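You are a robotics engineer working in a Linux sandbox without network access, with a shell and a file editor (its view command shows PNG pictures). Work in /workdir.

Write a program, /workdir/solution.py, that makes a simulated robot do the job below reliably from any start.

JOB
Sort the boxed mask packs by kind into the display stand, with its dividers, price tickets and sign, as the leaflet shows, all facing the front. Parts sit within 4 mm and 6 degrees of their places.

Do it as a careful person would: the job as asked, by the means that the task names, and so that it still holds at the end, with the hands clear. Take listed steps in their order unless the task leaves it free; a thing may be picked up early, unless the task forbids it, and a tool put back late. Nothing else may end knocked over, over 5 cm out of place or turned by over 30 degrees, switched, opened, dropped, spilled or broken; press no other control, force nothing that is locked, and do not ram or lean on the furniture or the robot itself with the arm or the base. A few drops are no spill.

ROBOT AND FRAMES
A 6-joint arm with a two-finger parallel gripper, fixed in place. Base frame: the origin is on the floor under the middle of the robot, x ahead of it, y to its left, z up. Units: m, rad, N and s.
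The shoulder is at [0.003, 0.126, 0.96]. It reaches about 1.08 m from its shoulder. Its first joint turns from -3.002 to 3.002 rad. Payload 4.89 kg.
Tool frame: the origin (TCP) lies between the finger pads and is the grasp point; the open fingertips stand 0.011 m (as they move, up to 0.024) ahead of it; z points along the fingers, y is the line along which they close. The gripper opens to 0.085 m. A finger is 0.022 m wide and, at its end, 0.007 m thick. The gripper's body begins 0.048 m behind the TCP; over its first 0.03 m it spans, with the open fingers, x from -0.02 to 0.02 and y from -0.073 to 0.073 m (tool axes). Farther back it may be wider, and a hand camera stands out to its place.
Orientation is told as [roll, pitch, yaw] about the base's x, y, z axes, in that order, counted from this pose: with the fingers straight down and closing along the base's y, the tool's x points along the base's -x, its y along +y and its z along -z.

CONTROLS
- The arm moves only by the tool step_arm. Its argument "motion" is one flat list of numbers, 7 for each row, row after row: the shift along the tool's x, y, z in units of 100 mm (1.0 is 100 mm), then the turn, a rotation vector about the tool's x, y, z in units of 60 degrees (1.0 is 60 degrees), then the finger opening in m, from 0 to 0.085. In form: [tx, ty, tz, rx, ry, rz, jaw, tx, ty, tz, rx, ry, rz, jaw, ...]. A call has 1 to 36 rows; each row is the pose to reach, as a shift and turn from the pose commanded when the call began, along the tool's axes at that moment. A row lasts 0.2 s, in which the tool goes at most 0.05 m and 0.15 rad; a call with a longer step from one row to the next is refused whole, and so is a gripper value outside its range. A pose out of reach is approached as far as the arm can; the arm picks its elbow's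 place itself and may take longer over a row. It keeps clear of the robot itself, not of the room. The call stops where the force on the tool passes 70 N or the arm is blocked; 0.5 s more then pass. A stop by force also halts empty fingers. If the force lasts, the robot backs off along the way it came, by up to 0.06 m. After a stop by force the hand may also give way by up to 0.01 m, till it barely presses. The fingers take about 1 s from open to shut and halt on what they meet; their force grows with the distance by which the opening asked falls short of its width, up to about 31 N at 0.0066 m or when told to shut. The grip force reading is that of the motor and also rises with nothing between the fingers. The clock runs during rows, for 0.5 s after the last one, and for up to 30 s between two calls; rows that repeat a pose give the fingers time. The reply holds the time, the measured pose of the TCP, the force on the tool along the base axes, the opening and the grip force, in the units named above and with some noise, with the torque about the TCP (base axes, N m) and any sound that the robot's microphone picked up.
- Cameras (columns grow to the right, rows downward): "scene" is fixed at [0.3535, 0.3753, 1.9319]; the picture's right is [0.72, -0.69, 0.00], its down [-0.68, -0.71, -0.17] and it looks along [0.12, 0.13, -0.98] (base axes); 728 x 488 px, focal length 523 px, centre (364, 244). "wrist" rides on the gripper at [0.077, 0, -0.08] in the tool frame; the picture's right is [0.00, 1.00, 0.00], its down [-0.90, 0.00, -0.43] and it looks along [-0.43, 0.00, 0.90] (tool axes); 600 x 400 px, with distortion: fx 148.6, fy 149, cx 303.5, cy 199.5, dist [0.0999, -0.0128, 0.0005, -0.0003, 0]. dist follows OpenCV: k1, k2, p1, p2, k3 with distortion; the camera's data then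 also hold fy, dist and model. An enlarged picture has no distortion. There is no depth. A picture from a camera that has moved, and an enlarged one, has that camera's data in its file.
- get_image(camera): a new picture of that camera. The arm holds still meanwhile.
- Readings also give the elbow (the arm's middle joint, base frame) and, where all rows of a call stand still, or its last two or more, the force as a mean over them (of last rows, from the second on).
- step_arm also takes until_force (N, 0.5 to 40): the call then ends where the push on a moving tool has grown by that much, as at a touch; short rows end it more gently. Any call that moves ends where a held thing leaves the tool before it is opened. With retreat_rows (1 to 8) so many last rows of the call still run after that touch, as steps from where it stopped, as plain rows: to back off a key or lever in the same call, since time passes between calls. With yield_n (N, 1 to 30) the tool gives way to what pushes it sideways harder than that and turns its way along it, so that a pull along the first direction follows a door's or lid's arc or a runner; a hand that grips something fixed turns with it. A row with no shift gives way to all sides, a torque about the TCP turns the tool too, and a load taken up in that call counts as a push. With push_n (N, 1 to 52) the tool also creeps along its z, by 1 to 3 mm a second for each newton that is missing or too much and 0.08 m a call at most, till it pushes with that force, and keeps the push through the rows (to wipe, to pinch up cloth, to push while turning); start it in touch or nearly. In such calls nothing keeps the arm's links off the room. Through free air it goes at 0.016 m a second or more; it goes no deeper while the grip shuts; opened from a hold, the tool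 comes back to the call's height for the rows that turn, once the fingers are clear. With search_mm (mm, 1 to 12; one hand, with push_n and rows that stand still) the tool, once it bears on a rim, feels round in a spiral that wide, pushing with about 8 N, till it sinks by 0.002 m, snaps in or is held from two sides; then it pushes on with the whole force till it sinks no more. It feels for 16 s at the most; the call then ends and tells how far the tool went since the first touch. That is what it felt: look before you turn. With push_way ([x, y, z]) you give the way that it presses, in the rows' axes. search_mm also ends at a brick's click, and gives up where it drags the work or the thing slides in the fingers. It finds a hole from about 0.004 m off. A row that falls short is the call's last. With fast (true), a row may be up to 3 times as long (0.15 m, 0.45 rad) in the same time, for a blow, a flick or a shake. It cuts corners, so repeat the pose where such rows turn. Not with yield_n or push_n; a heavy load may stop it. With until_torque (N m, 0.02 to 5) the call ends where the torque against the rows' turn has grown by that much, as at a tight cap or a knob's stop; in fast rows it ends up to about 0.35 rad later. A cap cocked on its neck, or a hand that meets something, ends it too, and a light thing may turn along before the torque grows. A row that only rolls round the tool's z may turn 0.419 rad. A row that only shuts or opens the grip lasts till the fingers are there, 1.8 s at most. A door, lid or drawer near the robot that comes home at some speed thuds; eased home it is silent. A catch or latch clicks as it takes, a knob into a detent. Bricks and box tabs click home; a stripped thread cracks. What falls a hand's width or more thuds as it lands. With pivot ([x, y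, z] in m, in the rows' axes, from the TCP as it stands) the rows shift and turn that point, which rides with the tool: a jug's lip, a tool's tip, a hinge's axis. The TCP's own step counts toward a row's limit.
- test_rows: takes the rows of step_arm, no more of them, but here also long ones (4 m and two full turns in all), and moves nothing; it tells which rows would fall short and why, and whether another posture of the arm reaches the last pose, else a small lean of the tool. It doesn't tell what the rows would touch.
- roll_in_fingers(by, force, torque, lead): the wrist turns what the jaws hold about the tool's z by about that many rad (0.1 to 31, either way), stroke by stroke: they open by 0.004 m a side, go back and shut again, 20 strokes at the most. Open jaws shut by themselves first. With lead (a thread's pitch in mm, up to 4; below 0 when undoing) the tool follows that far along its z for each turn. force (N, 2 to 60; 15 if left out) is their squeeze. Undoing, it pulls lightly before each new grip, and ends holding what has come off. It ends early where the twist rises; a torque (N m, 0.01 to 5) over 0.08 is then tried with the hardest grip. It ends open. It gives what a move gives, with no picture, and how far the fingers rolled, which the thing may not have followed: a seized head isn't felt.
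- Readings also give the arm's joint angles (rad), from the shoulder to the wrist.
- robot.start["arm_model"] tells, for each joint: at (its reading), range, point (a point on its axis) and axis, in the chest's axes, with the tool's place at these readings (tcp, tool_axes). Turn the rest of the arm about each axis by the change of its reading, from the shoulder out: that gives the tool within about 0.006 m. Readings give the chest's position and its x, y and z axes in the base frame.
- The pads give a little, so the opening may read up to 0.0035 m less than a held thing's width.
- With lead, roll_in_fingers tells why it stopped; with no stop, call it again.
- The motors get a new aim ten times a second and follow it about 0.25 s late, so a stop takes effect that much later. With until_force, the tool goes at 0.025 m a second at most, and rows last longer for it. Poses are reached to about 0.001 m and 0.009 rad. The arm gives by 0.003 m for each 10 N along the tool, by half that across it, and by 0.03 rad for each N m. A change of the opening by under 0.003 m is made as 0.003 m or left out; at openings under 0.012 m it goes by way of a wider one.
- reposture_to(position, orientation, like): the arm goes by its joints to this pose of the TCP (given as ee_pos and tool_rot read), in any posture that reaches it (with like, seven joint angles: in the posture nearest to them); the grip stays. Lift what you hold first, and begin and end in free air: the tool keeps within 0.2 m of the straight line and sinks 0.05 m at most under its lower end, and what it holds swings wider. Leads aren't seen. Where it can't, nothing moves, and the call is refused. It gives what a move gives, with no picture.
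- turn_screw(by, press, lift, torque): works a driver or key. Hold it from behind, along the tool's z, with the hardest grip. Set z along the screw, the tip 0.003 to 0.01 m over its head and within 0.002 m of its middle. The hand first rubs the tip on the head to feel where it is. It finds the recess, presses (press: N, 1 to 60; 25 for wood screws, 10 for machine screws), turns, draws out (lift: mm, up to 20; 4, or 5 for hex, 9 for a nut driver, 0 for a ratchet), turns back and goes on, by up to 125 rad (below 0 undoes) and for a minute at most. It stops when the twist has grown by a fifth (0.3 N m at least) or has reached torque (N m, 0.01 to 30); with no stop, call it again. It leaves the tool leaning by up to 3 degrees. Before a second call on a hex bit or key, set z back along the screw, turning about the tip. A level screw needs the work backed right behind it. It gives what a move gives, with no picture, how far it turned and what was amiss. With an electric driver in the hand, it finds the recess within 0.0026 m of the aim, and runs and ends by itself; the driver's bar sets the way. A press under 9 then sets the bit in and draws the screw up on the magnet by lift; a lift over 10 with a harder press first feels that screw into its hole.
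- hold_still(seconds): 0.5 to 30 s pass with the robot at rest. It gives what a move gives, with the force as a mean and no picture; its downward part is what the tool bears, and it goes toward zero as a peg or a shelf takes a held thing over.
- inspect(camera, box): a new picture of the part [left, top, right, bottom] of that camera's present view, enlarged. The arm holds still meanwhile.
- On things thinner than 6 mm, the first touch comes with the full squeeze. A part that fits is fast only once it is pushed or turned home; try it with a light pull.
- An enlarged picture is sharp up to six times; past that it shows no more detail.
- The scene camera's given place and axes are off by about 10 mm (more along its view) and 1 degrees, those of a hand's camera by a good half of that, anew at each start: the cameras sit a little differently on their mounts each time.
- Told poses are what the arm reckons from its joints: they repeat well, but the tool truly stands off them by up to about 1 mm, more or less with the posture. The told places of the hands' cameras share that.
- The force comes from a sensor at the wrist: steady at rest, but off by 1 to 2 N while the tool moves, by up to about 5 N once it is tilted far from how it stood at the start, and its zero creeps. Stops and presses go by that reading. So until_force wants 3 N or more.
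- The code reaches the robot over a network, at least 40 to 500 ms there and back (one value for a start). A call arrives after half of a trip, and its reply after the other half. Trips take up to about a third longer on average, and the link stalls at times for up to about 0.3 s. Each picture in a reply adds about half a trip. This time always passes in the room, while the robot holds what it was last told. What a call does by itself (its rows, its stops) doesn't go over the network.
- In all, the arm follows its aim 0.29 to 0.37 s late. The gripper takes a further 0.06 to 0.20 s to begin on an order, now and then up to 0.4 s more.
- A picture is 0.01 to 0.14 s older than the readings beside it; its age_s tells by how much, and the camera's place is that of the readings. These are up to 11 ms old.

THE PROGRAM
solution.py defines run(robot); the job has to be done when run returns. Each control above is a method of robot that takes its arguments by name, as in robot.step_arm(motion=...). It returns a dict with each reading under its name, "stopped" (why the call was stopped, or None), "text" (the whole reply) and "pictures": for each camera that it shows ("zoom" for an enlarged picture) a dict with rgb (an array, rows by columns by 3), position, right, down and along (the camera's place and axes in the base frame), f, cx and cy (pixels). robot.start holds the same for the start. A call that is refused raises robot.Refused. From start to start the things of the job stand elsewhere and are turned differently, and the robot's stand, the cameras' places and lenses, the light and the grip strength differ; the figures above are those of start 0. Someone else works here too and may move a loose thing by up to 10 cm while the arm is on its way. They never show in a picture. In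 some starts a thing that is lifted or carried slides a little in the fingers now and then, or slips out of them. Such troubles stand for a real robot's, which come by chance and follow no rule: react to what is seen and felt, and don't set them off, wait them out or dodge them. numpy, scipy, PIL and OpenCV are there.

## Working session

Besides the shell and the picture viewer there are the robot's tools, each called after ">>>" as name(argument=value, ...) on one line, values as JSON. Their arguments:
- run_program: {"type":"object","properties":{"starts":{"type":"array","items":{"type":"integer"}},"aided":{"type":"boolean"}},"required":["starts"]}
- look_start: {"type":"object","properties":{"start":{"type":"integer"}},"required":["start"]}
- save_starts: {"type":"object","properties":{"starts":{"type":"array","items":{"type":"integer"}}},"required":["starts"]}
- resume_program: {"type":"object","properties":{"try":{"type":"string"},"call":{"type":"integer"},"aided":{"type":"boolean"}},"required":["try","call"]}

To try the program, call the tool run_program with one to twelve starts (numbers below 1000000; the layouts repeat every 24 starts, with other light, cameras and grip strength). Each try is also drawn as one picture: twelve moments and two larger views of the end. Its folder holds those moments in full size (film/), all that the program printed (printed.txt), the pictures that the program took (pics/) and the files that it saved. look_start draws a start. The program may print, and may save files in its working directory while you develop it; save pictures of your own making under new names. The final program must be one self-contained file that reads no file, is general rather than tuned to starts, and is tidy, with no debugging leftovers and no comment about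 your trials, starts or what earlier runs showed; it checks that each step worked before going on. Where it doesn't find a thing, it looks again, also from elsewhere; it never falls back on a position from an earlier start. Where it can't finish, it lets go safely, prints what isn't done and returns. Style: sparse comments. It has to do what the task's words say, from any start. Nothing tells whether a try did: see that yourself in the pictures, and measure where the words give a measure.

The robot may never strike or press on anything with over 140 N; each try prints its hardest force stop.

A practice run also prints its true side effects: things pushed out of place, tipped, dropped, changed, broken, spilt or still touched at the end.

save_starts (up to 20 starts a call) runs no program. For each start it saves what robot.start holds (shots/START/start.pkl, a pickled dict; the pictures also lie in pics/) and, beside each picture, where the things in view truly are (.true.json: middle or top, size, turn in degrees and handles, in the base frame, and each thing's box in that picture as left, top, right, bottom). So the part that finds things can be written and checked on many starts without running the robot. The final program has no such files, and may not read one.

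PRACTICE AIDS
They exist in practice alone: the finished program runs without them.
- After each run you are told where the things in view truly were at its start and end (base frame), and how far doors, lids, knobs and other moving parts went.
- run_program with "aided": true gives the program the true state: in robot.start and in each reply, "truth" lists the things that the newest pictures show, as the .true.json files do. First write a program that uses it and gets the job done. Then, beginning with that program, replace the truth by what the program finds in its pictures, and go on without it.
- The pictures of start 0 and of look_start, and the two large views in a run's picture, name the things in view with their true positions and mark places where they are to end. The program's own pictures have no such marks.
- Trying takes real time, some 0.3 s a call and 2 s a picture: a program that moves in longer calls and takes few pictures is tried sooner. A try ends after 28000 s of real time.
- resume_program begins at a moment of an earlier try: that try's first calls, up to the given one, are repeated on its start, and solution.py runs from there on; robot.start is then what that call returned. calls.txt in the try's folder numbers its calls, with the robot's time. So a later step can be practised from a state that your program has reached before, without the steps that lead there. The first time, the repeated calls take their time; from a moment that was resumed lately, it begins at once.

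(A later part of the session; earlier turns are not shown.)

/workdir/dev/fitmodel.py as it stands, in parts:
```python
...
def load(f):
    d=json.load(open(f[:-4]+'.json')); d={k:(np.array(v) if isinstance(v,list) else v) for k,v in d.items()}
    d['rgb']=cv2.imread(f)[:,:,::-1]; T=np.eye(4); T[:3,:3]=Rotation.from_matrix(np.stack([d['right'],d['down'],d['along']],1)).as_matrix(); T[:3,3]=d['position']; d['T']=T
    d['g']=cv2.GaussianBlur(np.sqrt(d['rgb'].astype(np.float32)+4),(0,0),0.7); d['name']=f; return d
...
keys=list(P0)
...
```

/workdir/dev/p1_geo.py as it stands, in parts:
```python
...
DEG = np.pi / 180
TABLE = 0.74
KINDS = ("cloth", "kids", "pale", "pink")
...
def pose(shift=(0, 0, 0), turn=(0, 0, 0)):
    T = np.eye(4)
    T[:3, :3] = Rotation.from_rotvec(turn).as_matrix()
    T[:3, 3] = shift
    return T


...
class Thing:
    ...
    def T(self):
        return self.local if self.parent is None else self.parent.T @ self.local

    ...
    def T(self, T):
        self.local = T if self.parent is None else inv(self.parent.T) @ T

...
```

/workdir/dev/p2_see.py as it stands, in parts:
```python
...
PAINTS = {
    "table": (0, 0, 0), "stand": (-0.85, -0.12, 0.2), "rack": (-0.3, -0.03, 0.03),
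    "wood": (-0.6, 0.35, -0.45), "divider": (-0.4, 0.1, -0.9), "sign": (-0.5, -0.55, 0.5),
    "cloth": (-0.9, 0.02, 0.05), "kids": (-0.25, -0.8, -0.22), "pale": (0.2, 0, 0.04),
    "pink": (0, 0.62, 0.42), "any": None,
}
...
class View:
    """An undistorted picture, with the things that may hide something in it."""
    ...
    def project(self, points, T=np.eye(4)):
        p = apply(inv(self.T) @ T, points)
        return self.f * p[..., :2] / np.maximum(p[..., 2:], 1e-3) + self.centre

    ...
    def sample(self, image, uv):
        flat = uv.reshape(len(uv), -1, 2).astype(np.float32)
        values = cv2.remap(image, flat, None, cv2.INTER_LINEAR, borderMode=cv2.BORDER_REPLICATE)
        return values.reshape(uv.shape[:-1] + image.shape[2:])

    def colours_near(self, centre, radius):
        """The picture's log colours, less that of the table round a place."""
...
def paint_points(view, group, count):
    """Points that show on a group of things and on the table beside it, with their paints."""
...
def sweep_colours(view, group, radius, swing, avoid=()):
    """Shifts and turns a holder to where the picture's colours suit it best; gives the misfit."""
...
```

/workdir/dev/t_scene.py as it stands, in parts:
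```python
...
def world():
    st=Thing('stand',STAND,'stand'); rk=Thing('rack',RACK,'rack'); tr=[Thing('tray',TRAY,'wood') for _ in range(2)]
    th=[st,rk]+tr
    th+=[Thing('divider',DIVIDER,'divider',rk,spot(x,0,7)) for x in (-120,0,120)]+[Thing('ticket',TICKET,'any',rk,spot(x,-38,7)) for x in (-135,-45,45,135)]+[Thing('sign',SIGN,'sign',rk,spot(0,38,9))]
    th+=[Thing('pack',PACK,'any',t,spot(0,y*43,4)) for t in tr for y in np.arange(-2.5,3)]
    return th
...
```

```bash
cd /workdir; cat dev/p2_see.py; cat dev/t_scene.py
```

```text
# Seeing

# Log colour against the table's: brightness, red over green, blue over green.
PAINTS = {
    "table": (0, 0, 0), "stand": (-0.85, -0.12, 0.2), "rack": (-0.3, -0.03, 0.03),
    "wood": (-0.6, 0.35, -0.45), "divider": (-0.4, 0.1, -0.9), "sign": (-0.5, -0.55, 0.5),
    "cloth": (-0.9, 0.02, 0.05), "kids": (-0.25, -0.8, -0.22), "pale": (0.2, 0, 0.04),
    "pink": (0, 0.62, 0.42), "any": None,
}


def log_colour(rgb):
    r, g, b = np.moveaxis(np.log(np.asarray(rgb, np.float32) + 8), -1, 0)
    return np.stack([(r + g + b) / 3, r - g, b - g], -1)


def camera_pose(picture):
    axes = np.stack([picture["right"], picture["down"], picture["along"]], 1)
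    return pose(picture["position"], Rotation.from_matrix(axes).as_rotvec())


class View:
    """An undistorted picture, with the things that may hide something in it."""

    def __init__(self, picture, things, mount=np.eye(4)):
        self.rgb, self.things = picture["rgb"], things
        self.f, self.centre = picture["f"], np.array([picture["cx"], picture["cy"]]) - 0.5
        self.size = np.array(self.rgb.shape[1::-1])
        self.told = camera_pose(picture)
        self.T = self.told @ mount
        self.smooth = cv2.GaussianBlur(np.sqrt(self.rgb.astype(np.float32) + 4), (0, 0), 0.7)

    def project(self, points, T=np.eye(4)):
        p = apply(inv(self.T) @ T, points)
        return self.f * p[..., :2] / np.maximum(p[..., 2:], 1e-3) + self.centre

    def unhidden(self, points, things=None):
        free = np.ones(len(points), bool)
        for thing in self.things if things is None else things:
            back = inv(thing.T)
            free[free] = ~thing.shape.hides(apply(back, self.T[:3, 3]), apply(back, points[free]))
        return free

    def shows(self, points, things=None):
        uv = self.project(points)
        seen = ((uv > 5) & (uv < self.size - 6)).all(1)
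        seen[seen] = self.unhidden(points[seen], things)
        return seen

    def sample(self, image, uv):
        flat = uv.reshape(len(uv), -1, 2).astype(np.float32)
        values = cv2.remap(image, flat, None, cv2.INTER_LINEAR, borderMode=cv2.BORDER_REPLICATE)
        return values.reshape(uv.shape[:-1] + image.shape[2:])

    def colours_near(self, centre, radius):
        """The picture's log colours, less that of the table round a place."""
        colours = log_colour(cv2.GaussianBlur(self.rgb, (0, 0), 1))
        steps = np.linspace(-radius, radius, 40)
        points = np.array([(centre[0] + x, centre[1] + y, TABLE) for x in steps for y in steps])
        near = self.sample(colours, self.project(points[self.shows(points, [])]))
        low, high = np.percentile(near[:, 0], (45, 85))
        return colours - np.median(near[(near[:, 0] >= low) & (near[:, 0] <= high)], 0)

    def edge_peaks(self, uv, normals, reach):
        """Offsets along the normals, and the strength of the edge that lies at each."""
        offsets = np.arange(-np.ceil(reach) - 1, np.ceil(reach) + 1.1, 0.5)
        across = offsets[:, None, None] * normals[:, None, None]
        along = np.arange(-3, 4, 1.5)[:, None] * (normals[:, ::-1] * (1, -1))[:, None, None]
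        strip = self.sample(self.smooth, uv[:, None, None] + across + along).mean(2)
        slope = norm(strip[:, 2:] - strip[:, :-2], axis=2)
        a, b, c = slope[:, :-2], slope[:, 1:-1], slope[:, 2:]
        peak = (b >= a) & (b > c) & (b > 0.2)
        exact = offsets[2:-2] + np.where(peak, 0.25 * (a - c) / np.minimum(a - 2 * b + c, -1e-6), 0)
        return exact, np.where(peak, b / (b + 0.5), 0)

    def nearest_edges(self, uv, normals, reach):
        offsets, strength = self.edge_peaks(uv, normals, reach)
        merit = strength * np.exp(-2 * (offsets / reach) ** 2)
        rows, best = np.arange(len(uv)), merit.argmax(1)
        return offsets[rows, best], strength[rows, best]


def paint_costs(colours):
    """For each paint, how unlike it each pixel is, from 0 to 1."""
    costs = {}
    for name, paint in PAINTS.items():
        if paint is None:
            costs[name] = np.min([costs[kind] for kind in KINDS], 0)
            continue
        spread = 0.08 + 0.3 * norm(paint[1:])
        off = (((colours - paint) / (0.35, spread, spread)) ** 2).sum(-1)
        costs[name] = off / (off + 2)
    return np.array(list(costs.values()), np.float32)


def paint_points(view, group, count):
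    """Points that show on a group of things and on the table beside it, with their paints."""
    rng, holder = np.random.default_rng(0), group[0]
    low, high = holder.shape.corners.min(0), holder.shape.corners.max(0)
    rim = np.c_[rng.uniform(low[:2] - 0.02, high[:2] + 0.02, (1500, 2)), np.zeros(1500)]
    rim = rim[((rim < low - 0.004) | (rim > high + 0.004))[:, :2].any(1)]
    by_paint = {"table": [apply(holder.T, rim)]}
    for thing in group:
        points = apply(thing.T, thing.shape.face_points)
        by_paint.setdefault(thing.paint, []).append(points[points[:, 2] > TABLE + MM])
    for paint, parts in by_paint.items():
        points = np.concatenate(parts)
        by_paint[paint] = points[view.unhidden(points, group)]
    total = sum(np.sqrt(len(points)) for points in by_paint.values())
    chosen = [(p, list(PAINTS).index(paint)) for paint, points in by_paint.items()
              for p in rng.permutation(points)[:int(count * np.sqrt(len(points)) / total)]]
    return apply(inv(holder.T), [p for p, _ in chosen]), np.array([k for _, k in chosen])


def sweep_colours(view, group, radius, swing, avoid=()):
    """Shifts and turns a holder to where the picture's colours suit it best; gives the misfit."""
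    holder = group[0]
    costs = paint_costs(view.colours_near(holder.T[:3, 3], min(radius + 0.2, 0.45)))
    costs = np.pad(costs, ((0, 0), (1, 1), (1, 1)), constant_values=0.7)
    others = [thing for thing in view.things if thing.paint is None]
    for thing in others:
        for face in thing.shape.faces:
            outline = np.clip(view.project(face, thing.T) + 1, -5000, 5000).astype(np.int32)
            for layer in costs:
                cv2.fillConvexPoly(layer, outline, 0.55)
    for step, turn, count in ((0.012, 6 * DEG, 150), (0.004, 2 * DEG, 500), (0.0015, 0.7 * DEG, 800)):
        points, paints = paint_points(view, group, count)
        steps = np.arange(-round(radius / step), round(radius / step) + 1) * step
        places = holder.T[:3, 3] + [(x, y, 0) for x in steps for y in steps]
        for other in avoid:
            places = places[norm(places - other, axis=1) > 0.14]
        found = []
        for yaw in yaw_of(holder.T) + np.arange(-round(swing / turn), round(swing / turn) + 1) * turn:
            uv = view.project(places[:, None] + apply(spot(yaw=yaw), points))
            u, v = np.moveaxis(np.clip(uv + 1.5, 0, view.size + 1).astype(int), -1, 0)
            misfit = costs[paints, v, u].mean(1)
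            found.append((misfit.min(), yaw, *places[misfit.argmin()]))
        misfit, yaw, *place = min(found)
        holder.T = pose(place, (0, 0, yaw))
        radius, swing = 2 * step, 1.5 * turn
    return misfit


def edge_probes(view, group, frame):
    """The group's edge points that show, in the given frame, and their normals in the picture."""
    points = np.concatenate([apply(t.T, t.shape.edge_points[0]) for t in group])
    directions = np.concatenate([t.shape.edge_points[1] @ t.T[:3, :3].T for t in group])
    seen = view.shows(points)
    points, directions = points[seen], directions[seen]
    run = view.project(points + MM * directions) - view.project(points)
    length = norm(run, axis=1)
    keep = length > 0.2 * np.median(length) if len(length) else []
    return apply(inv(frame), points[keep]), (run[:, ::-1] * (1, -1) / length[:, None])[keep]


def edge_rates(view, frame, points, normals):
    """Pixels across each edge for a unit of each of the frame's six motions."""
    uv = view.project(points, frame)
    moved = [view.project(points, frame @ pose(d[:3], d[3:])) for d in 1e-5 * np.eye(6)]
    return uv, np.stack([((m - uv) * normals).sum(1) * 1e5 for m in moved], 1)


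def best_step(view, uv, normals, rates, sweep):
    """The motion on a grid that lays the most probes on edges."""
    share = (rates ** 2 / (rates ** 2).sum(0).clip(1e-9))[:, sweep > 0].sum(1)
    rows = np.random.default_rng(0).choice(len(uv), 300, p=share / share.sum())
    uv, normals, rates = uv[rows], normals[rows], rates[rows]
    counts = np.ceil(sweep * np.percentile(np.abs(rates), 90, axis=0) / 1.5)
    coarse = max(1, (np.prod(2 * counts + 1) / 1e5) ** (1 / (sweep > 0).sum()))
    counts = np.ceil(counts / coarse).astype(int)
    grid = np.array(list(itertools.product(*[np.arange(-n, n + 1) * s / max(n, 1) for n, s in zip(counts, sweep)])))
    reach = min(np.ceil((np.abs(rates) @ sweep).max()) + 2, 120)
    response = gaussian_filter1d(view.edge_peaks(uv, normals, reach)[1], 2.2 * coarse, axis=1)
    middle, rows = response.shape[1] // 2, np.arange(len(uv))
    score = np.concatenate([
        response[rows, np.clip(2 * part @ rates.T + middle + 0.5, 0, 2 * middle).astype(int)].sum(1)
        for part in np.array_split(grid, len(grid) // 5000 + 1)])
    return grid[(score * (1 - 0.02 * ((grid / sweep.clip(1e-9)) ** 2).sum(1))).argmax()]


def align(view, group, sweep, slack, pivot=(0, 0, 0)):
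    """Moves group[0] so that the group's edges lie on the picture's; gives the share that do.

    sweep (how far to search) and slack (how far to trust the old pose) are in mm and degrees,
    along and about the thing's own axes at the pivot.
    """
    units = np.repeat((MM, DEG), 3)
    sweep, slack = sweep * units, slack * units
    thing, start = group[0], group[0].T @ pose(pivot)
    points, normals = edge_probes(view, group, start)
    if len(points) < 12:
        return 0.0
    uv, rates = edge_rates(view, start, points, normals)
    step = best_step(view, uv, normals, rates, sweep)
    thing.T = start @ pose(step[:3], step[3:]) @ inv(pose(pivot))
    points, normals = edge_probes(view, group, thing.T @ pose(pivot))
    if len(points) < 12:
        return 0.0
    free = slack > 0
    for reach in (4, 3, 2.5, 2, 2):
        uv, rates = edge_rates(view, start @ pose(step[:3], step[3:]), points, normals)
        offsets, strength = view.nearest_edges(uv, normals, reach)
        weighted = rates[:, free].T * strength / (1 + (3 * offsets / reach) ** 2)
        prior = slack[free] ** -2
        step[free] += np.linalg.solve(weighted @ rates[:, free] + np.diag(prior),
                                      weighted @ offsets - prior * step[free])
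    thing.T = start @ pose(step[:3], step[3:]) @ inv(pose(pivot))
    weights = rates[:, sweep > 0] ** 2
    return float((((strength > 0) & (np.abs(offsets) < 1.5)) @ weights / weights.sum(0).clip(1e-9)).min())
import sys,time,pickle,json
exec(open('dev/p1_geo.py').read()+open('dev/p2_see.py').read())
def world():
    st=Thing('stand',STAND,'stand'); rk=Thing('rack',RACK,'rack'); tr=[Thing('tray',TRAY,'wood') for _ in range(2)]
    th=[st,rk]+tr
    th+=[Thing('divider',DIVIDER,'divider',rk,spot(x,0,7)) for x in (-120,0,120)]+[Thing('ticket',TICKET,'any',rk,spot(x,-38,7)) for x in (-135,-45,45,135)]+[Thing('sign',SIGN,'sign',rk,spot(0,38,9))]
    th+=[Thing('pack',PACK,'any',t,spot(0,y*43,4)) for t in tr for y in np.arange(-2.5,3)]
    return th
def overlay(view,things):
    im=(255*(view.rgb[:,:,::-1]/255.)**.7).astype(np.uint8).copy()
    P,N=edge_probes(view,things,np.eye(4))
    for u in view.project(P): cv2.circle(im,tuple((u*16).astype(int)),6,(0,255,0),-1,cv2.LINE_AA,4)
    return im
if __name__=='__main__':
  out={}; stats={}
  for s in range(24):
    d=pickle.load(open(f'shots/{s}/start.pkl','rb')); th=world(); v=View(d['pictures']['scene'],th); t0=time.time()
    T=json.load(open(f'shots/{s}/pics/000_scene.true.json'))['things']
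    aim=v.T[:3,3]+v.T[:3,2]*(TABLE-v.T[2,3])/v.T[2,2]; o=f'{s} '; av=[]
    for h in th[:4]:
        h.T=pose(aim,(0,0,np.arctan2(aim[1],aim[0])-np.pi/2))
        m=sweep_colours(v,[h]+[t for t in th if t.parent is h],0.6,42*DEG,av); av.append(h.T[:3,3]); o+=f'{m:.2f} '
    tr=sorted(th[2:4],key=lambda t:t.T[0,3]); 
    tt=[(T[0]['centre'],T[0]['yaw']),(T[2]['centre'],T[2]['yaw']+90),((np.array(T[9]['centre'])+T[14]['centre'])/2,T[9]['yaw']),(np.array(T[15]['centre'])+0.1075*np.array([-np.sin(T[15]['yaw']*DEG),np.cos(T[15]['yaw']*DEG),0]),T[15]['yaw'])]
    for h,(c,y) in zip(th[:2]+tr,tt): o+=f"| {np.round((h.T[:2,3]-c[:2])*1000)} {yaw_of(h.T)/DEG-y:.0f} "
    out[s]=tt
    print(o,f'{time.time()-t0:.1f}s')
    col=v.colours_near(th[0].T[:3,3],0.45)
    for h in th[:4]:
        g=[h]+[t for t in th if t.parent is h]
        for i,t in enumerate(g[1:]):
            if h is tr[0]: t.paint=['kids','cloth','pale','cloth','kids','cloth'][i]
            if h is tr[1]: t.paint=['pink','pale','kids','pink','pale','pink'][i]
        P,K=paint_points(v,g,1500); c=v.sample(col,v.project(P,h.T))
        for k in set(K): stats.setdefault(list(PAINTS)[k],[]).append(c[K==k])
  pickle.dump(out,open('dev/layouts.pkl','wb'))
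  for k,c in stats.items(): c=np.concatenate(c); print(k,np.round(np.percentile(c,[20,50,80],axis=0),2).tolist() if 0 else [np.round(x,2).tolist() for x in np.percentile(c.astype(float),[50,20,80],axis=0)])
```

```bash
cd /workdir; cat tmp/kin.py; cat tmp/lib0.py; cat tmp/sheet.py; cat solution.py
```

```text
import pickle,json,numpy as np
from scipy.spatial.transform import Rotation as Rot
from scipy.optimize import least_squares
R0=np.diag([-1.,1.,-1.])
def rpy(r,p,y): return Rot.from_euler('xyz',[r,p,y]).as_matrix()@R0
def fk(m,q):
    p=np.array(m['tcp']); R=np.array(m['tool_axes']).T
    for i in (6,5,4,3,1,0):
        a=np.array(m['axis'][i]); a=a/np.linalg.norm(a); Q=Rot.from_rotvec(a*(q[i]-m['at'][i])).as_matrix(); c=np.array(m['point'][i])
        p=c+Q@(p-c); R=Q@R
    return p+[0,0,0.96],R
def span(m,p,R,flip=1):
    # distance shoulder - wrist1, joint angles
    c=np.array(m['point'][0])+[0,0,0.96]; w=p-0.2417*R[:,2]-c
    r=np.hypot(w[0],w[1]); d4=0.127
    a=np.arctan2(w[1],w[0])-np.arcsin(d4/r); n=np.array([-np.sin(a),np.cos(a),0]); e=np.array([np.cos(a),np.sin(a),0])
    v=np.cross(R[:,2],n); s=np.linalg.norm(v); v/=s
    w1=w-d4*n-0.1*v*flip
    return np.linalg.norm(w1),s
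if __name__=='__main__':
  for s in range(24):
    d=pickle.load(open(f'shots/{s}/start.pkl','rb')); m=d['arm_model']
    T=json.load(open(f'shots/{s}/pics/000_scene.true.json'))['things']
    y=np.radians(T[0]['yaw']); F=Rot.from_euler('z',y).as_matrix(); c=np.array(T[0]['centre']); c[2]=0.74
    post=c+F@[0,0.082,0.275]
    o=f"{s} ax{m['point'][0]} post "+' '.join('%.3f'%span(m,post,rpy(0,t,y))[0] for t in (-1.5,-1,-.5,0,.5,1,1.5))
    P=np.array(T[14]['centre']); P[2]=0.92; yy=np.radians(T[14]['yaw'])
    o+=' | pack '+' '.join('%.3f'%span(m,P,rpy(0,t,yy))[0] for t in (0,.3,.6,.9))
    o+=' | back '+' '.join('%.3f'%span(m,c+F@[x,0.041,0.225],rpy(0,0,y))[0] for x in (-.153,-.05,.05,.153))
    print(o)
  P=np.array(m['point']); print([np.round(np.linalg.norm(P[i+1]-P[i]),4) for i in range(6)],np.linalg.norm(np.array(m['tcp'])-P[6]))
import numpy as np, cv2, pickle, time
from scipy.spatial.transform import Rotation as Rot
R0=np.diag([-1.,1.,-1.])
def rpy(r,p,y): return Rot.from_euler('xyz',[r,p,y]).as_matrix()@R0
class Arm:
    def __init__(s,robot):
        s.r=robot; s.last=robot.start
        s.p=np.array(robot.start['ee_pos']); s.R=rpy(*robot.start['tool_rot']); s.jaw=0.085
    def go(s,p,R=None,jaw=None,step=0.045,hold=0,**kw):
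        R=s.R if R is None else R
        jaw=s.jaw if jaw is None else jaw
        d=s.R.T@(np.array(p)-s.p); w=Rot.from_matrix(s.R.T@R).as_rotvec()
        n=int(max(1,np.ceil(np.linalg.norm(d)/step),np.ceil(np.linalg.norm(w)/0.14)))
        rows=[]
        for i in list(range(1,n+1))+[n]*hold: rows+=list(d*i/n*10)+list(w*i/n/(np.pi/3))+[jaw]
        o=s.r.step_arm(motion=[float(x) for x in rows],**kw)
        s.p=np.array(p,float); s.R=R; s.jaw=jaw; s.last=o
        if o['stopped'] or np.linalg.norm(s.p-o['ee_pos'])>0.004:
            print('SHORT',o['text']); s.p=np.array(o['ee_pos']); s.R=rpy(*o['tool_rot'])
        return o
def keep(name,pic):
    pickle.dump(pic,open(name+'.pkl','wb'))
def proj(pic,P):
    d=np.array(P,float)-pic['position']; z=d@pic['along']; x=d@pic['right']/z; y=d@pic['down']/z
    if 'dist' in pic:
        k1,k2,p1,p2,k3=pic['dist']; r=x*x+y*y; g=1+k1*r+k2*r*r
        x,y=x*g+2*p1*x*y+p2*(r+2*x*x),y*g+p1*(r+2*y*y)+2*p2*x*y
    return np.stack([pic['f']*x+pic['cx'],pic.get('fy',pic['f'])*y+pic['cy']],-1)
def wristcam(p,R):
    return dict(position=p+R@[0.077,0,-0.08],right=R@[0,1,0],down=R@[-0.9,0,-0.435],along=R@[-0.435,0,0.9],f=148.6,fy=149,cx=303.5,cy=199.5,dist=[0.0999,-0.0128,0.0005,-0.0003,0])
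def zoom(robot,a,P,w=100):
    u,v=proj(wristcam(a.p,a.R),P)
    o=robot.inspect(camera='wrist',box=[int(u-w/2),int(v-w/3),int(u+w/2),int(v+w/3)])
    return o['pictures']['zoom']
import sys,cv2,numpy as np
# sheet.py out cols rot scale files...
out,cols,rot,sc=sys.argv[1],int(sys.argv[2]),int(sys.argv[3]),float(sys.argv[4])
ims=[]
for f in sys.argv[5:]:
    im=cv2.imread(f)
    im=(255*(im/255.)**float(__import__("os").environ.get("G",1))).astype(np.uint8)
    if rot: im=im[::-1,::-1].copy()
    im=cv2.resize(im,None,fx=sc,fy=sc,interpolation=cv2.INTER_CUBIC if sc>1 else cv2.INTER_AREA)
    cv2.putText(im,f.split('/')[-1][:-4],(3,14),0,0.5,(0,0,255),1)
    ims.append(im)
H=max(i.shape[0] for i in ims); W=max(i.shape[1] for i in ims)
ims=[np.pad(i,((0,H-i.shape[0]),(0,W-i.shape[1]),(0,0))) for i in ims]
while len(ims)%cols: ims.append(ims[0]*0)
cv2.imwrite(out,np.vstack([np.hstack(ims[i:i+cols]) for i in range(0,len(ims),cols)]))
import numpy as np, cv2, pickle, time
from scipy.spatial.transform import Rotation as Rot
R0=np.diag([-1.,1.,-1.])
def rpy(r,p,y): return Rot.from_euler('xyz',[r,p,y]).as_matrix()@R0
class Arm:
    def __init__(s,robot):
        s.r=robot; s.last=robot.start
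        s.p=np.array(robot.start['ee_pos']); s.R=rpy(*robot.start['tool_rot']); s.jaw=0.085
    def go(s,p,R=None,jaw=None,step=0.045,hold=0,**kw):
        R=s.R if R is None else R
        jaw=s.jaw if jaw is None else jaw
        d=s.R.T@(np.array(p)-s.p); w=Rot.from_matrix(s.R.T@R).as_rotvec()
        n=int(max(1,np.ceil(np.linalg.norm(d)/step),np.ceil(np.linalg.norm(w)/0.14)))
        rows=[]
        for i in list(range(1,n+1))+[n]*hold: rows+=list(d*i/n*10)+list(w*i/n/(np.pi/3))+[jaw]
        o=s.r.step_arm(motion=[float(x) for x in rows],**kw)
        s.p=np.array(p,float); s.R=R; s.jaw=jaw; s.last=o
        if o['stopped'] or np.linalg.norm(s.p-o['ee_pos'])>0.004:
            print('SHORT',o['text']); s.p=np.array(o['ee_pos']); s.R=rpy(*o['tool_rot'])
        return o
def keep(name,pic):
    pickle.dump(pic,open(name+'.pkl','wb'))
def proj(pic,P):
    d=np.array(P,float)-pic['position']; z=d@pic['along']; x=d@pic['right']/z; y=d@pic['down']/z
    if 'dist' in pic:
        k1,k2,p1,p2,k3=pic['dist']; r=x*x+y*y; g=1+k1*r+k2*r*r
        x,y=x*g+2*p1*x*y+p2*(r+2*x*x),y*g+p1*(r+2*y*y)+2*p2*x*y
    return np.stack([pic['f']*x+pic['cx'],pic.get('fy',pic['f'])*y+pic['cy']],-1)
def wristcam(p,R):
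    return dict(position=p+R@[0.077,0,-0.08],right=R@[0,1,0],down=R@[-0.9,0,-0.435],along=R@[-0.435,0,0.9],f=148.6,fy=149,cx=303.5,cy=199.5,dist=[0.0999,-0.0128,0.0005,-0.0003,0])
def zoom(robot,a,P,w=100):
    u,v=proj(wristcam(a.p,a.R),P)
    o=robot.inspect(camera='wrist',box=[int(u-w/2),int(v-w/3),int(u+w/2),int(v+w/3)])
    return o['pictures']['zoom']
def run(robot):
    a=Arm(robot)
    def cam():
        pic=robot.inspect(camera='wrist',box=[250,200,350,260])['pictures']['zoom']; o=a.last
        C=np.stack([pic['right'],pic['down'],pic['along']],1); R=rpy(*o['tool_rot'])
        Rc=C@np.array([[0,-.9026,-.4305],[1,0,0],[0,-.4305,.9026]]).T
        print(o['ee_pos'],o['joint angles'],np.round(Rc.T@(pic['position']-o['ee_pos'])*1000,1),np.round(Rot.from_matrix(R.T@Rc).as_rotvec()*1000,1),'err',np.round((o['ee_pos']-a.p)*1000,1),np.round(Rot.from_matrix(a.R.T@Rc).as_rotvec()*1000,1),o['time_s'])
    cam()
    a.go([0.45,0.4,1.05],rpy(0,0,2.3)); cam()
    a.go([0.25,0.7,1.05],rpy(0,0.5,-0.8)); cam()
    a.go([0.6,0.6,1.05],rpy(0,0,-0.8)); cam()
    rows=[]
    for i in range(1,31): rows+=list(a.R.T@np.array([.707,.707,0])*i*0.03)+[0,0,0,0.085]
    print(robot.test_rows(motion=[float(x) for x in rows]))
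    for i in range(8):
        a.go(a.p+np.array([.707,.707,0])*(0.035 if i==0 else 0.004)); cam()
```

View /workdir/start0/pics/000_scene.png

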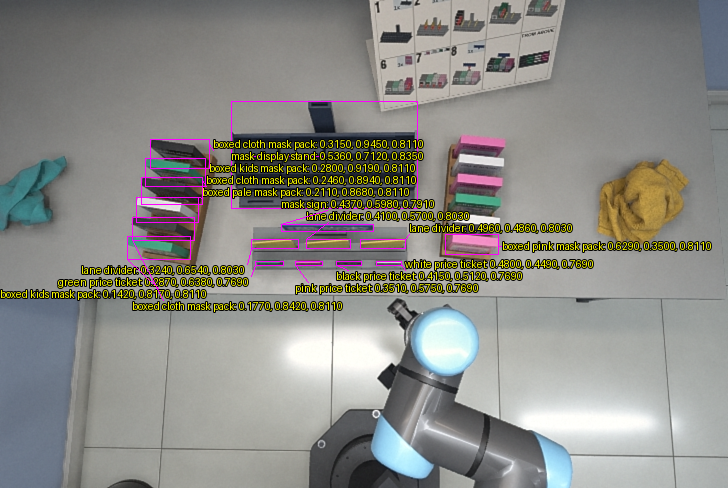

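```bash
cd /workdir; ls runs/005_start1 runs/005_start1/pics runs/006_start1/pics runs/007_start1/pics | tr '\n' ' '; cat dev/fitmodel.py | head -40; python -c "
import pickle
d=pickle.load(open('shots/0/start.pkl','rb')); print(d.keys()); print(d['arm_model']); print(d['text'])"
```

```text
runs/005_start1: calls.txt film film.png pics printed.txt solution.py  runs/005_start1/pics: 000_scene.json 000_scene.png 000_wrist.json 000_wrist.png 003_wrist.json 003_wrist.png 004_zoom.json 004_zoom.png 006_zoom.json 006_zoom.png 007_zoom.json 007_zoom.png 008_zoom.json 008_zoom.png 009_zoom.json 009_zoom.png 013_zoom.json 013_zoom.png 016_zoom.json 016_zoom.png 018_zoom.json 018_zoom.png 021_zoom.json 021_zoom.png 023_zoom.json 023_zoom.png 026_zoom.json 026_zoom.png 028_zoom.json 028_zoom.png 029_zoom.json 029_zoom.png 032_zoom.json 032_zoom.png 035_zoom.json 035_zoom.png 037_zoom.json 037_zoom.png 041_zoom.json 041_zoom.png 043_zoom.json 043_zoom.png 046_zoom.json 046_zoom.png  runs/006_start1/pics: 000_scene.json 000_scene.png 000_wrist.json 000_wrist.png 006_zoom.json 006_zoom.png 011_zoom.json 011_zoom.png 016_zoom.json 016_zoom.png 021_zoom.json 021_zoom.png 026_zoom.json 026_zoom.png 031_zoom.json 031_zoom.png 036_zoom.json 036_zoom.png 041_zoom.json 041_zoom.png 046_zoom.json 046_zoom.png 051_zoom.json 051_zoom.png 056_zoom.json 056_zoom.png 061_zoom.json 061_zoom.png 066_zoom.json 066_zoom.png 071_zoom.json 071_zoom.png 076_zoom.json 076_zoom.png 081_zoom.json 081_zoom.png 086_zoom.json 086_zoom.png 091_zoom.json 091_zoom.png 096_zoom.json 096_zoom.png 100_zoom.json 100_zoom.png 105_zoom.json 105_zoom.png 110_zoom.json 110_zoom.png  runs/007_start1/pics: 000_scene.json 000_scene.png 000_wrist.json 000_wrist.png 005_zoom.json 005_zoom.png 010_zoom.json 010_zoom.png 015_zoom.json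 015_zoom.png 020_zoom.json 020_zoom.png 025_zoom.json 025_zoom.png 029_zoom.json 029_zoom.png 031_zoom.json 031_zoom.png 035_zoom.json 035_zoom.png 039_zoom.json 039_zoom.png 041_zoom.json 041_zoom.png 044_zoom.json 044_zoom.png 047_zoom.json 047_zoom.png 049_zoom.json 049_zoom.png 052_zoom.json 052_zoom.png 054_zoom.json 054_zoom.png 056_zoom.json 056_zoom.png 059_zoom.json 059_zoom.png 061_zoom.json 061_zoom.png 063_zoom.json 063_zoom.png 066_zoom.json 066_zoom.png 068_zoom.json 068_zoom.png 070_zoom.json 070_zoom.png 073_zoom.json 073_zoom.png 075_zoom.json 075_zoom.png 078_zoom.json 078_zoom.png 080_zoom.json 080_zoom.png import sys,json,pickle,os; sys.path.insert(0,'dev')
from geo import *
from scipy.optimize import least_squares
P0=dict(xo=206.5,xi=202.6,by=91,bz=7,swf=-53.3,swb=61,swfz=53.7,swbz=99,fwz=44,bwz=88,p0=-34.5,pit=38,pw=10.2,ch=2,chz=4,r1z=57.6,step=22,lane=102.1,sw=1.95,sch=2.1,xr=1.4,
 xl=200.2,ty=-80.5,rw=7.6,rz=23,tmx=30,tmy=3.1,py=82.3,px=24,pyw=8,pz=190,mx=16.8,my=4.4,nx=14.4,ny=2.15,nz=2.6,
 kx=180,ky=50,kz=3,krx=175,kry=9,krz=23,krow=39,kdz=24,kbx=40,kby=9,kbz=36,ktp=90,kdp=120,ktmx=30,ktmy=3,kdmx=49.5,kdmy=3,
 dx=47.5,dy=1.5,d0=7,ds=69,dt=113,dc=8,dcz=5,tx=28,tyy=1.5,t0=7,th=44,sx=100,sy=2,s0=37,s1=94,
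 ax=54,ay=129,az=36,ap=43,amx=50,amy=12,wx=47,wy=9,w0=4,wh=135)
def stand(p):
    g=type('g',(),p); s=Shape()
    s.box(-g.xo,g.xo,-g.by,g.by,0,g.bz)
    for k in (-1,1): s.along_x(k*g.xi,k*g.xo,[(g.swf,g.bz),(g.swb,g.bz),(g.swb,g.swbz),(g.swf,g.swfz)])
    a=g.p0-g.pw; s.along_x(-g.xi,g.xi,[(g.swf,g.bz),(a,g.bz),(a,g.fwz-g.chz),(a-g.ch,g.fwz),(g.swf,g.fwz)])
    b=g.p0+2*g.pit+g.pw; s.along_x(-g.xi,g.xi,[(g.swb,g.bz),(b,g.bz),(b,g.bwz-g.chz),(b+g.ch,g.bwz),(g.swb,g.bwz)])
    for l in range(4):
        x0=(l-2)*g.lane+g.sw if l else -g.xi; x1=(l-1)*g.lane-g.sw if l<3 else g.xi
        c0=g.sch if l else g.xr; c1=g.sch if l<3 else g.xr
        for k in (0,1):
            y0=g.p0+k*g.pit+g.pw; y1=y0+g.pit-2*g.pw; z=g.r1z+k*g.step
            s.loft(rect(x0,x1,y0,y1,g.bz+k*g.step),rect(x0,x1,y0,y1,z-g.chz),rect(x0+c0,x1-c1,y0+g.ch,y1-g.ch,z))
            s.box(x0,x1,y0 if k else y1,y1+2*g.pw,g.bz,g.bz+(k+1)*g.step,edges=False) if False else s.box(x0,x1,y1,y1+2*g.pw,g.bz,g.bz+(k+1)*g.step)
        x=(l-1.5)*g.lane; s.outline(rect(x-g.tmx,x+g.tmx,g.ty-g.tmy,g.ty+g.tmy,g.rz))
    s.box(-g.xl,g.xl,g.ty-g.rw,g.ty+g.rw,g.bz,g.rz)
    s.box(-g.px,g.px,g.py-g.pyw,g.py+g.pyw,g.bz,g.pz)
    s.outline(rect(-g.mx,g.mx,g.py-g.my,g.py+g.my,g.pz))
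    return s
def rack(p):
    g=type('g',(),p); s=Shape()
    s.box(-g.kx,g.kx,-g.ky,g.ky,0,g.kz)
    s.box(-g.krx,g.krx,-g.krow-g.kry,-g.krow+g.kry,g.kz,g.krz); s.box(-g.krx,g.krx,-g.kry,g.kry,g.kz,g.kdz)
    s.box(-g.kbx,g.kbx,g.krow-g.kby,g.krow+g.kby,g.kz,g.kbz)
    for i in range(4):
        x=(i-1.5)*g.ktp; s.outline(rect(x-g.ktmx,x+g.ktmx,-g.krow-g.ktmy,-g.krow+g.ktmy,g.krz))
        s.box(x-g.tx,x+g.tx,-g.krow-g.tyy,-g.krow+g.tyy,g.t0,g.t0+g.th)
    for i in range(3):
        x=(i-1)*g.kdp; s.outline(rect(x-g.kdmx,x+g.kdmx,-g.kdmy,g.kdmy,g.kdz))
        s.along_y(-g.dy,g.dy,[(x-g.dx,g.d0),(x+g.dx,g.d0),(x+g.dx,g.d0+g.dt-g.dcz),(x+g.dx-g.dc,g.d0+g.dt),(x-g.dx,g.d0+g.ds)])
    s.box(-g.sx,g.sx,g.krow-g.sy,g.krow+g.sy,g.s0,g.s1)
    return s
def tray(p):
dict_keys(['stopped', 'text', 'time_s', 'ee_pos', 'tool_rot', 'contact_force', 'torque', 'gripper_width', 'gripper_force', 'joint angles', 'elbow', 'chest position', 'chest axes', 'pictures', 'arm_model'])
{'at': [0.4304, -0.10926, 0.0, 1.89717, 1.79071, 1.57429, 0.43005], 'range': [[-2.96706, 2.96706], [-1.65806, 1.95477], [0.0, 0.0], [0.03491, 2.86234], [-1.15192, 4.76475], [-2.96706, 2.96706], [-3.05433, 3.05433]], 'point': [[0.06, 0.0, 0.0], [0.0024, 0.1254, 0.0], [0.0024, 0.1254, 0.0], [0.015, -0.013, 0.4225], [0.3628, 0.1468, 0.338], [0.3098, 0.2622, 0.338], [0.4011, 0.3037, 0.2383]], 'axis': [[0.0, 0.0, 1.0], [-0.4173, 0.9088, 0.0], [0.0, 0.0, 0.0], [-0.4173, 0.9088, 0.0], [0.4173, -0.9088, 0.0], [-0.9088, -0.4173, -0.0028], [0.004, -0.002, -1.0]], 'slides': [False, False, False, False, False, False, False], 'tcp': [0.4017, 0.3034, 0.0963], 'tool_axes': [[-1.0, -0.0005, -0.004], [-0.0005, 1.0, -0.002], [0.004, -0.002, -1.0]]}
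time_s: 0.0
ee_pos: [0.4017, 0.3032, 1.0563]
tool_rot: [-0.002, -0.004, 0.0]
contact_force: [0.0, 0.0, 0.0]
torque: [0.0, 0.0, 0.0]
gripper_width: 0.0851
gripper_force: 0.1
joint angles: [0.431, -0.11, 0.0, 1.897, 1.791, 1.574, 0.429]
elbow: [0.0151, -0.0132, 1.3822]
chest position: [-0.0, -0.0, 0.9601]
chest axes: [[1.0, 0.0, 0.0], [0.0, 1.0, 0.0], [0.0, 0.0, 1.0]]
```

```bash
cd /workdir; python tmp/sheet.py tmp/a.png 4 0 0.55 $(for s in 1 2 3 4 5 6 7 8 9 10 13 16; do echo shots/$s/pics/000_scene.png; done)
cat > dev/t_paint.py <<'E'
import sys,time,pickle,json
exec(open('dev/t_scene.py').read().split("if __name__")[0])
L=pickle.load(open('dev/layouts.pkl','rb')); stats={}
for s in range(24):
    d=pickle.load(open(f'shots/{s}/start.pkl','rb')); th=world(); v=View(d['pictures']['scene'],th)
    for h,(c,y) in zip(th[:4],L[s]): h.T=pose((c[0],c[1],TABLE),(0,0,y*DEG))
    for h,ks in zip(th[2:4],(['kids','cloth','pale','cloth','kids','cloth'],['pink','pale','kids','pink','pale','pink'])):
        for t,k in zip([t for t in th if t.parent is h],ks): t.paint=k
    o=f'{s} '
    for h in th[:4]:
        g=[h]+[t for t in th if t.parent is h]; T0=h.T.copy()
        m=sweep_colours(v,g,0.048,6*DEG); o+=f'| {m:.2f} {np.round((h.T[:2,3]-T0[:2,3])*1000)} '
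        col=v.colours_near(h.T[:3,3],0.3)
        P,K=paint_points(v,g,1500); c=v.sample(col,v.project(P,h.T))
        for k in set(K): stats.setdefault(list(PAINTS)[k],[]).append(np.median(c[K==k],0))
    print(o)
for k,c in stats.items(): print(k,[np.round(x,2).tolist() for x in np.percentile(np.array(c,float),[50,5,95],axis=0)])
E
python dev/t_paint.py
```

```text
0 | 0.24 [20.  8.] | 0.30 [24.  8.] | 0.33 [30.  8.] | 0.40 [37. 12.] 
1 | 0.24 [-12.   7.] | 0.31 [-17.   7.] | 0.39 [-14.  16.] | 0.46 [-12.  12.] 
2 | 0.27 [ 18. -12.] | 0.33 [16. -5.] | 0.37 [24. -4.] | 0.43 [29. -7.] 
3 | 0.27 [  7. -17.] | 0.31 [  7. -13.] | 0.37 [18. -9.] | 0.41 [ 19. -16.] 
4 | 0.30 [2. 8.] | 0.41 [ 3. -1.] | 0.38 [10.  0.] | 0.50 [16.  4.] 
5 | 0.28 [-19.  -3.] | 0.31 [-17.  -3.] | 0.36 [-15.  -4.] | 0.40 [-3.  3.] 
6 | 0.25 [-11.  11.] | 0.32 [-12.  12.] | 0.37 [-8. 21.] | 0.41 [ 0. 15.] 
7 | 0.29 [  8. -13.] | 0.33 [ 12. -19.] | 0.41 [  7. -13.] | 0.46 [19. -8.] 
8 | 0.27 [-5.  0.] | 0.32 [-6. -2.] | 0.40 [-5.  8.] | 0.45 [9. 4.] 
9 | 0.26 [ 14. -16.] | 0.34 [  9. -11.] | 0.37 [18. -1.] | 0.40 [ 19. -14.] 
10 | 0.28 [-11.  14.] | 0.35 [-13.  11.] | 0.39 [-16.   9.] | 0.43 [ 1. 20.] 
11 | 0.28 [-13. -20.] | 0.29 [-15. -19.] | 0.37 [-11. -11.] | 0.44 [  0. -10.] 
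12 | 0.29 [33. -7.] | 0.32 [ 27. -11.] | 0.39 [25. -0.] | 0.44 [40. -8.] 
13 | 0.32 [-5.  9.] | 0.41 [-54.  60.] | 0.38 [ 0. 28.] | 0.48 [4. 4.] 
14 | 0.24 [ 6. 19.] | 0.35 [ 6. 15.] | 0.39 [ 3. 19.] | 0.42 [12. 30.] 
15 | 0.24 [ 4. 15.] | 0.32 [ 3. 19.] | 0.36 [ 6. 24.] | 0.36 [13. 24.] 
16 | 0.45 [17.  5.] | 0.47 [-56.  43.] | 0.39 [11.  4.] | 0.45 [24.  6.] 
17 | 0.25 [ 4. 33.] | 0.32 [ 3. 33.] | 0.37 [ 6. 40.] | 0.41 [15. 33.] 
18 | 0.24 [ 15. -32.] | 0.30 [ 12. -32.] | 0.37 [ 12. -29.] | 0.42 [ 21. -30.] 
19 | 0.25 [37.  1.] | 0.30 [31.  4.] | 0.38 [38.  4.] | 0.40 [36.  7.] 
20 | 0.33 [17. 21.] | 0.32 [25. 31.] | 0.37 [26. 33.] | 0.41 [37. 31.] 
21 | 0.27 [ 0. 23.] | 0.33 [ 4. 15.] | 0.36 [ 2. 19.] | 0.43 [15. 26.] 
22 | 0.27 [-4. 11.] | 0.33 [1. 9.] | 0.37 [ 3. 19.] | 0.49 [11. 12.] 
23 | 0.27 [19. 16.] | 0.33 [21. 14.] | 0.41 [23. 24.] | 0.45 [32. 22.] 
table [[-0.06, 0.01, -0.0], [-0.29, 0.0, -0.02], [0.06, 0.02, 0.0]]
stand [[-0.87, -0.1, 0.18], [-0.94, -0.11, 0.16], [-0.77, -0.07, 0.19]]
rack [[-0.4, -0.02, 0.03], [-0.48, -0.03, 0.02], [-0.35, -0.01, 0.04]]
divider [[-0.41, 0.06, -0.47], [-0.55, 0.03, -0.57], [-0.3, 0.08, -0.24]]
sign [[-0.47, -0.11, 0.21], [-0.56, -0.13, 0.16], [-0.23, -0.07, 0.25]]
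any [[-0.34, -0.01, 0.03], [-0.48, -0.02, 0.01], [-0.25, 0.0, 0.05]]
wood [[-0.58, 0.22, -0.23], [-0.7, 0.18, -0.28], [-0.47, 0.25, -0.13]]
cloth [[-0.83, 0.01, 0.02], [-1.0, -0.01, 0.0], [-0.78, 0.03, 0.04]]
kids [[-0.41, -0.45, -0.16], [-0.69, -0.63, -0.19], [-0.27, -0.37, -0.12]]
pale [[-0.19, 0.0, 0.03], [-0.35, -0.01, -0.01], [0.27, 0.02, 0.05]]
pink [[-0.11, 0.46, 0.29], [-0.37, 0.36, 0.25], [0.01, 0.53, 0.32]]
```

View /workdir/tmp/a.png

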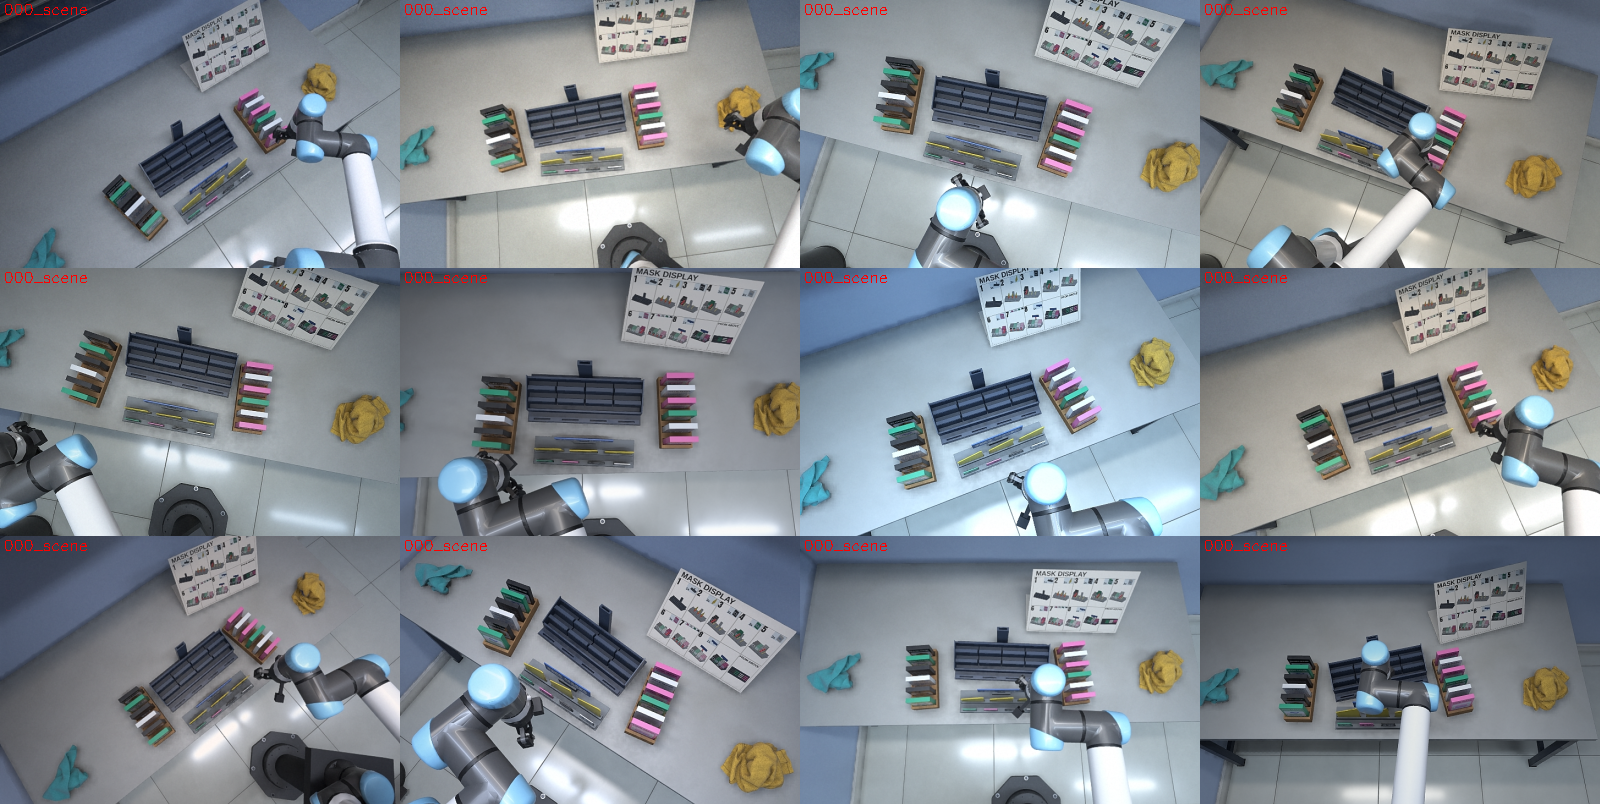

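```bash
cd /workdir; python - <<'E'
s=open('dev/p2_see.py').read()
a=s.index('PAINTS = {'); b=s.index('def log_colour')
s=s[:a]+'''PAINTS = {
    "table": (0, 0, 0), "stand": (-0.85, -0.11, 0.19), "rack": (-0.35, -0.02, 0.03),
    "wood": (-0.55, 0.27, -0.3), "divider": (-0.4, 0.08, -0.7), "sign": (-0.45, -0.3, 0.35),
    "cloth": (-0.88, 0.01, 0.03), "kids": (-0.35, -0.62, -0.18), "pale": (0.15, 0, 0.04),
    "pink": (-0.05, 0.55, 0.35), "any": None,
}


'''+s[b:]
s=s.replace('''costs[name] = np.min([costs[kind] for kind in KINDS], 0)''','''costs[name] = np.min([costs["kids"], costs["pink"], costs["cloth"] + 0.2, costs["pale"] + 0.55], 0)''')
open('dev/p2_see.py','w').write(s)
E
python dev/t_scene.py
```

```text
0 0.25 0.23 0.33 0.38 | [24. 11.] 1 | [23.  6.] -0 | [26.  3.] 0 | [29.  8.] 1  6.4s
1 0.23 0.26 0.36 0.38 | [-13.   6.] -0 | [-13.   4.] 1 | [-19.   6.] 0 | [-17.  10.] -0  6.1s
2 0.27 0.28 0.35 0.50 | [ 19. -10.] 1 | [ 19. -10.] -1 | [ 353. -552.] -7 | [ 20. -14.] -1  6.1s
3 0.27 0.24 0.36 0.46 | [  7. -14.] -0 | [  8. -16.] -1 | [-35. -74.] -3 | [ 11. -20.] 0  6.1s
4 0.31 0.34 0.34 0.48 | [-1. 12.] -0 | [ 5. -2.] 1 | [ -89. -108.] 2 | [-470.  444.] 9  6.0s
5 0.28 0.24 0.36 0.43 | [-17.   0.] -1 | [-18.  -2.] 1 | [-17.  -4.] 1 | [-61. -59.] 1  6.3s
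6 0.25 0.26 0.37 0.48 | [-10.   9.] -0 | [-12.  14.] -0 | [-15.  26.] -4 | [-8. 10.] 0  6.1s
7 0.28 0.28 0.37 0.35 | [  8. -15.] 1 | [  8. -15.] 1 | [  4. -18.] 1 | [ 14. -12.] 1  6.0s
8 0.28 0.27 0.45 0.34 | [-7. -0.] -0 | [-6. -2.] 0 | [-10.   1.] 0 | [-34. -34.] 4  6.1s
9 0.25 0.28 0.42 0.38 | [ 13. -16.] -1 | [ 14. -16.] -0 | [14. -6.] 1 | [ 18. -16.] -0  5.9s
10 0.28 0.30 0.37 0.35 | [-13.  17.] -1 | [-12.  11.] -0 | [-17.   8.] 1 | [-3. 15.] 1  5.9s
11 0.29 0.23 0.35 0.45 | [-21. -18.] -3 | [-16. -17.] 0 | [-15. -20.] 1 | [55. 51.] -2  6.0s
12 0.30 0.27 0.46 0.47 | [33. -6.] -0 | [24. -7.] 1 | [-200.  247.] -23 | [ 12. -37.] -5  5.7s
13 0.31 0.35 0.35 0.47 | [-6. 16.] -0 | [-10.  11.] -1 | [-209.  285.] -29 | [-468.  468.] -3  5.8s
14 0.24 0.27 0.37 0.38 | [ 2. 23.] -1 | [ 4. 16.] 1 | [ 0. 14.] 1 | [ 5. 18.] -0  5.9s
15 0.25 0.26 0.35 0.41 | [ 2. 23.] -1 | [ 3. 18.] 1 | [-16. -10.] -0 | [10. 20.] -0  6.0s
16 0.44 0.43 0.34 0.37 | [642. 175.] 17 | [520. 393.] 5 | [ 6. -3.] 1 | [17. -3.] -1  6.1s
17 0.26 0.26 0.34 0.48 | [ 6. 34.] -0 | [ 2. 32.] -1 | [-5. 10.] 11 | [ 5. 28.] -1  6.1s
18 0.25 0.25 0.36 0.51 | [ 12. -28.] 1 | [ 13. -33.] -0 | [-14. -25.] 17 | [ 14. -34.] 0  6.1s
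19 0.27 0.25 0.35 0.35 | [40.  1.] -1 | [32.  4.] -0 | [38.  1.] -0 | [29.  0.] -1  6.2s
20 0.34 0.28 0.31 0.35 | [15. 17.] 1 | [25. 29.] 0 | [22. 29.] 0 | [31. 25.] -0  6.1s
21 0.30 0.27 0.36 0.36 | [ 2. 19.] 2 | [ 3. 16.] 1 | [-0. 11.] 0 | [10. 20.] 1  6.1s
22 0.27 0.27 0.47 0.51 | [-1. 12.] -2 | [-1. 10.] -0 | [-118.  -97.] -6 | [-462.  422.] -1  5.9s
23 0.28 0.27 0.37 0.54 | [17. 19.] -0 | [19. 14.] 0 | [ 94. 110.] 57 | [22. 12.] -0  6.0s
table [[-0.02, 0.0, -0.0], [-0.16, -0.0, -0.01], [0.08, 0.01, 0.01]]
stand [[-0.84, -0.09, 0.17], [-1.24, -0.15, 0.12], [-0.55, -0.05, 0.24]]
rack [[-0.37, -0.02, 0.03], [-0.53, -0.03, 0.01], [-0.2, -0.01, 0.04]]
divider [[-0.37, 0.05, -0.46], [-0.49, 0.03, -0.56], [-0.18, 0.07, -0.33]]
sign [[-0.43, -0.12, 0.22], [-0.57, -0.17, 0.13], [-0.25, -0.07, 0.29]]
any [[-0.32, -0.01, 0.03], [-0.53, -0.21, -0.05], [-0.1, 0.19, 0.14]]
wood [[-0.54, 0.2, -0.22], [-0.75, 0.03, -0.27], [-0.27, 0.24, -0.01]]
kids [[-0.44, -0.09, -0.07], [-0.75, -0.57, -0.18], [-0.18, 0.01, 0.02]]
pale [[-0.34, 0.01, 0.03], [-0.66, -0.01, -0.01], [0.11, 0.08, 0.07]]
pink [[-0.31, 0.28, 0.15], [-0.67, 0.01, 0.01], [0.06, 0.5, 0.31]]
cloth [[-0.78, 0.0, 0.01], [-1.15, -0.04, -0.07], [-0.25, 0.08, 0.05]]
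```

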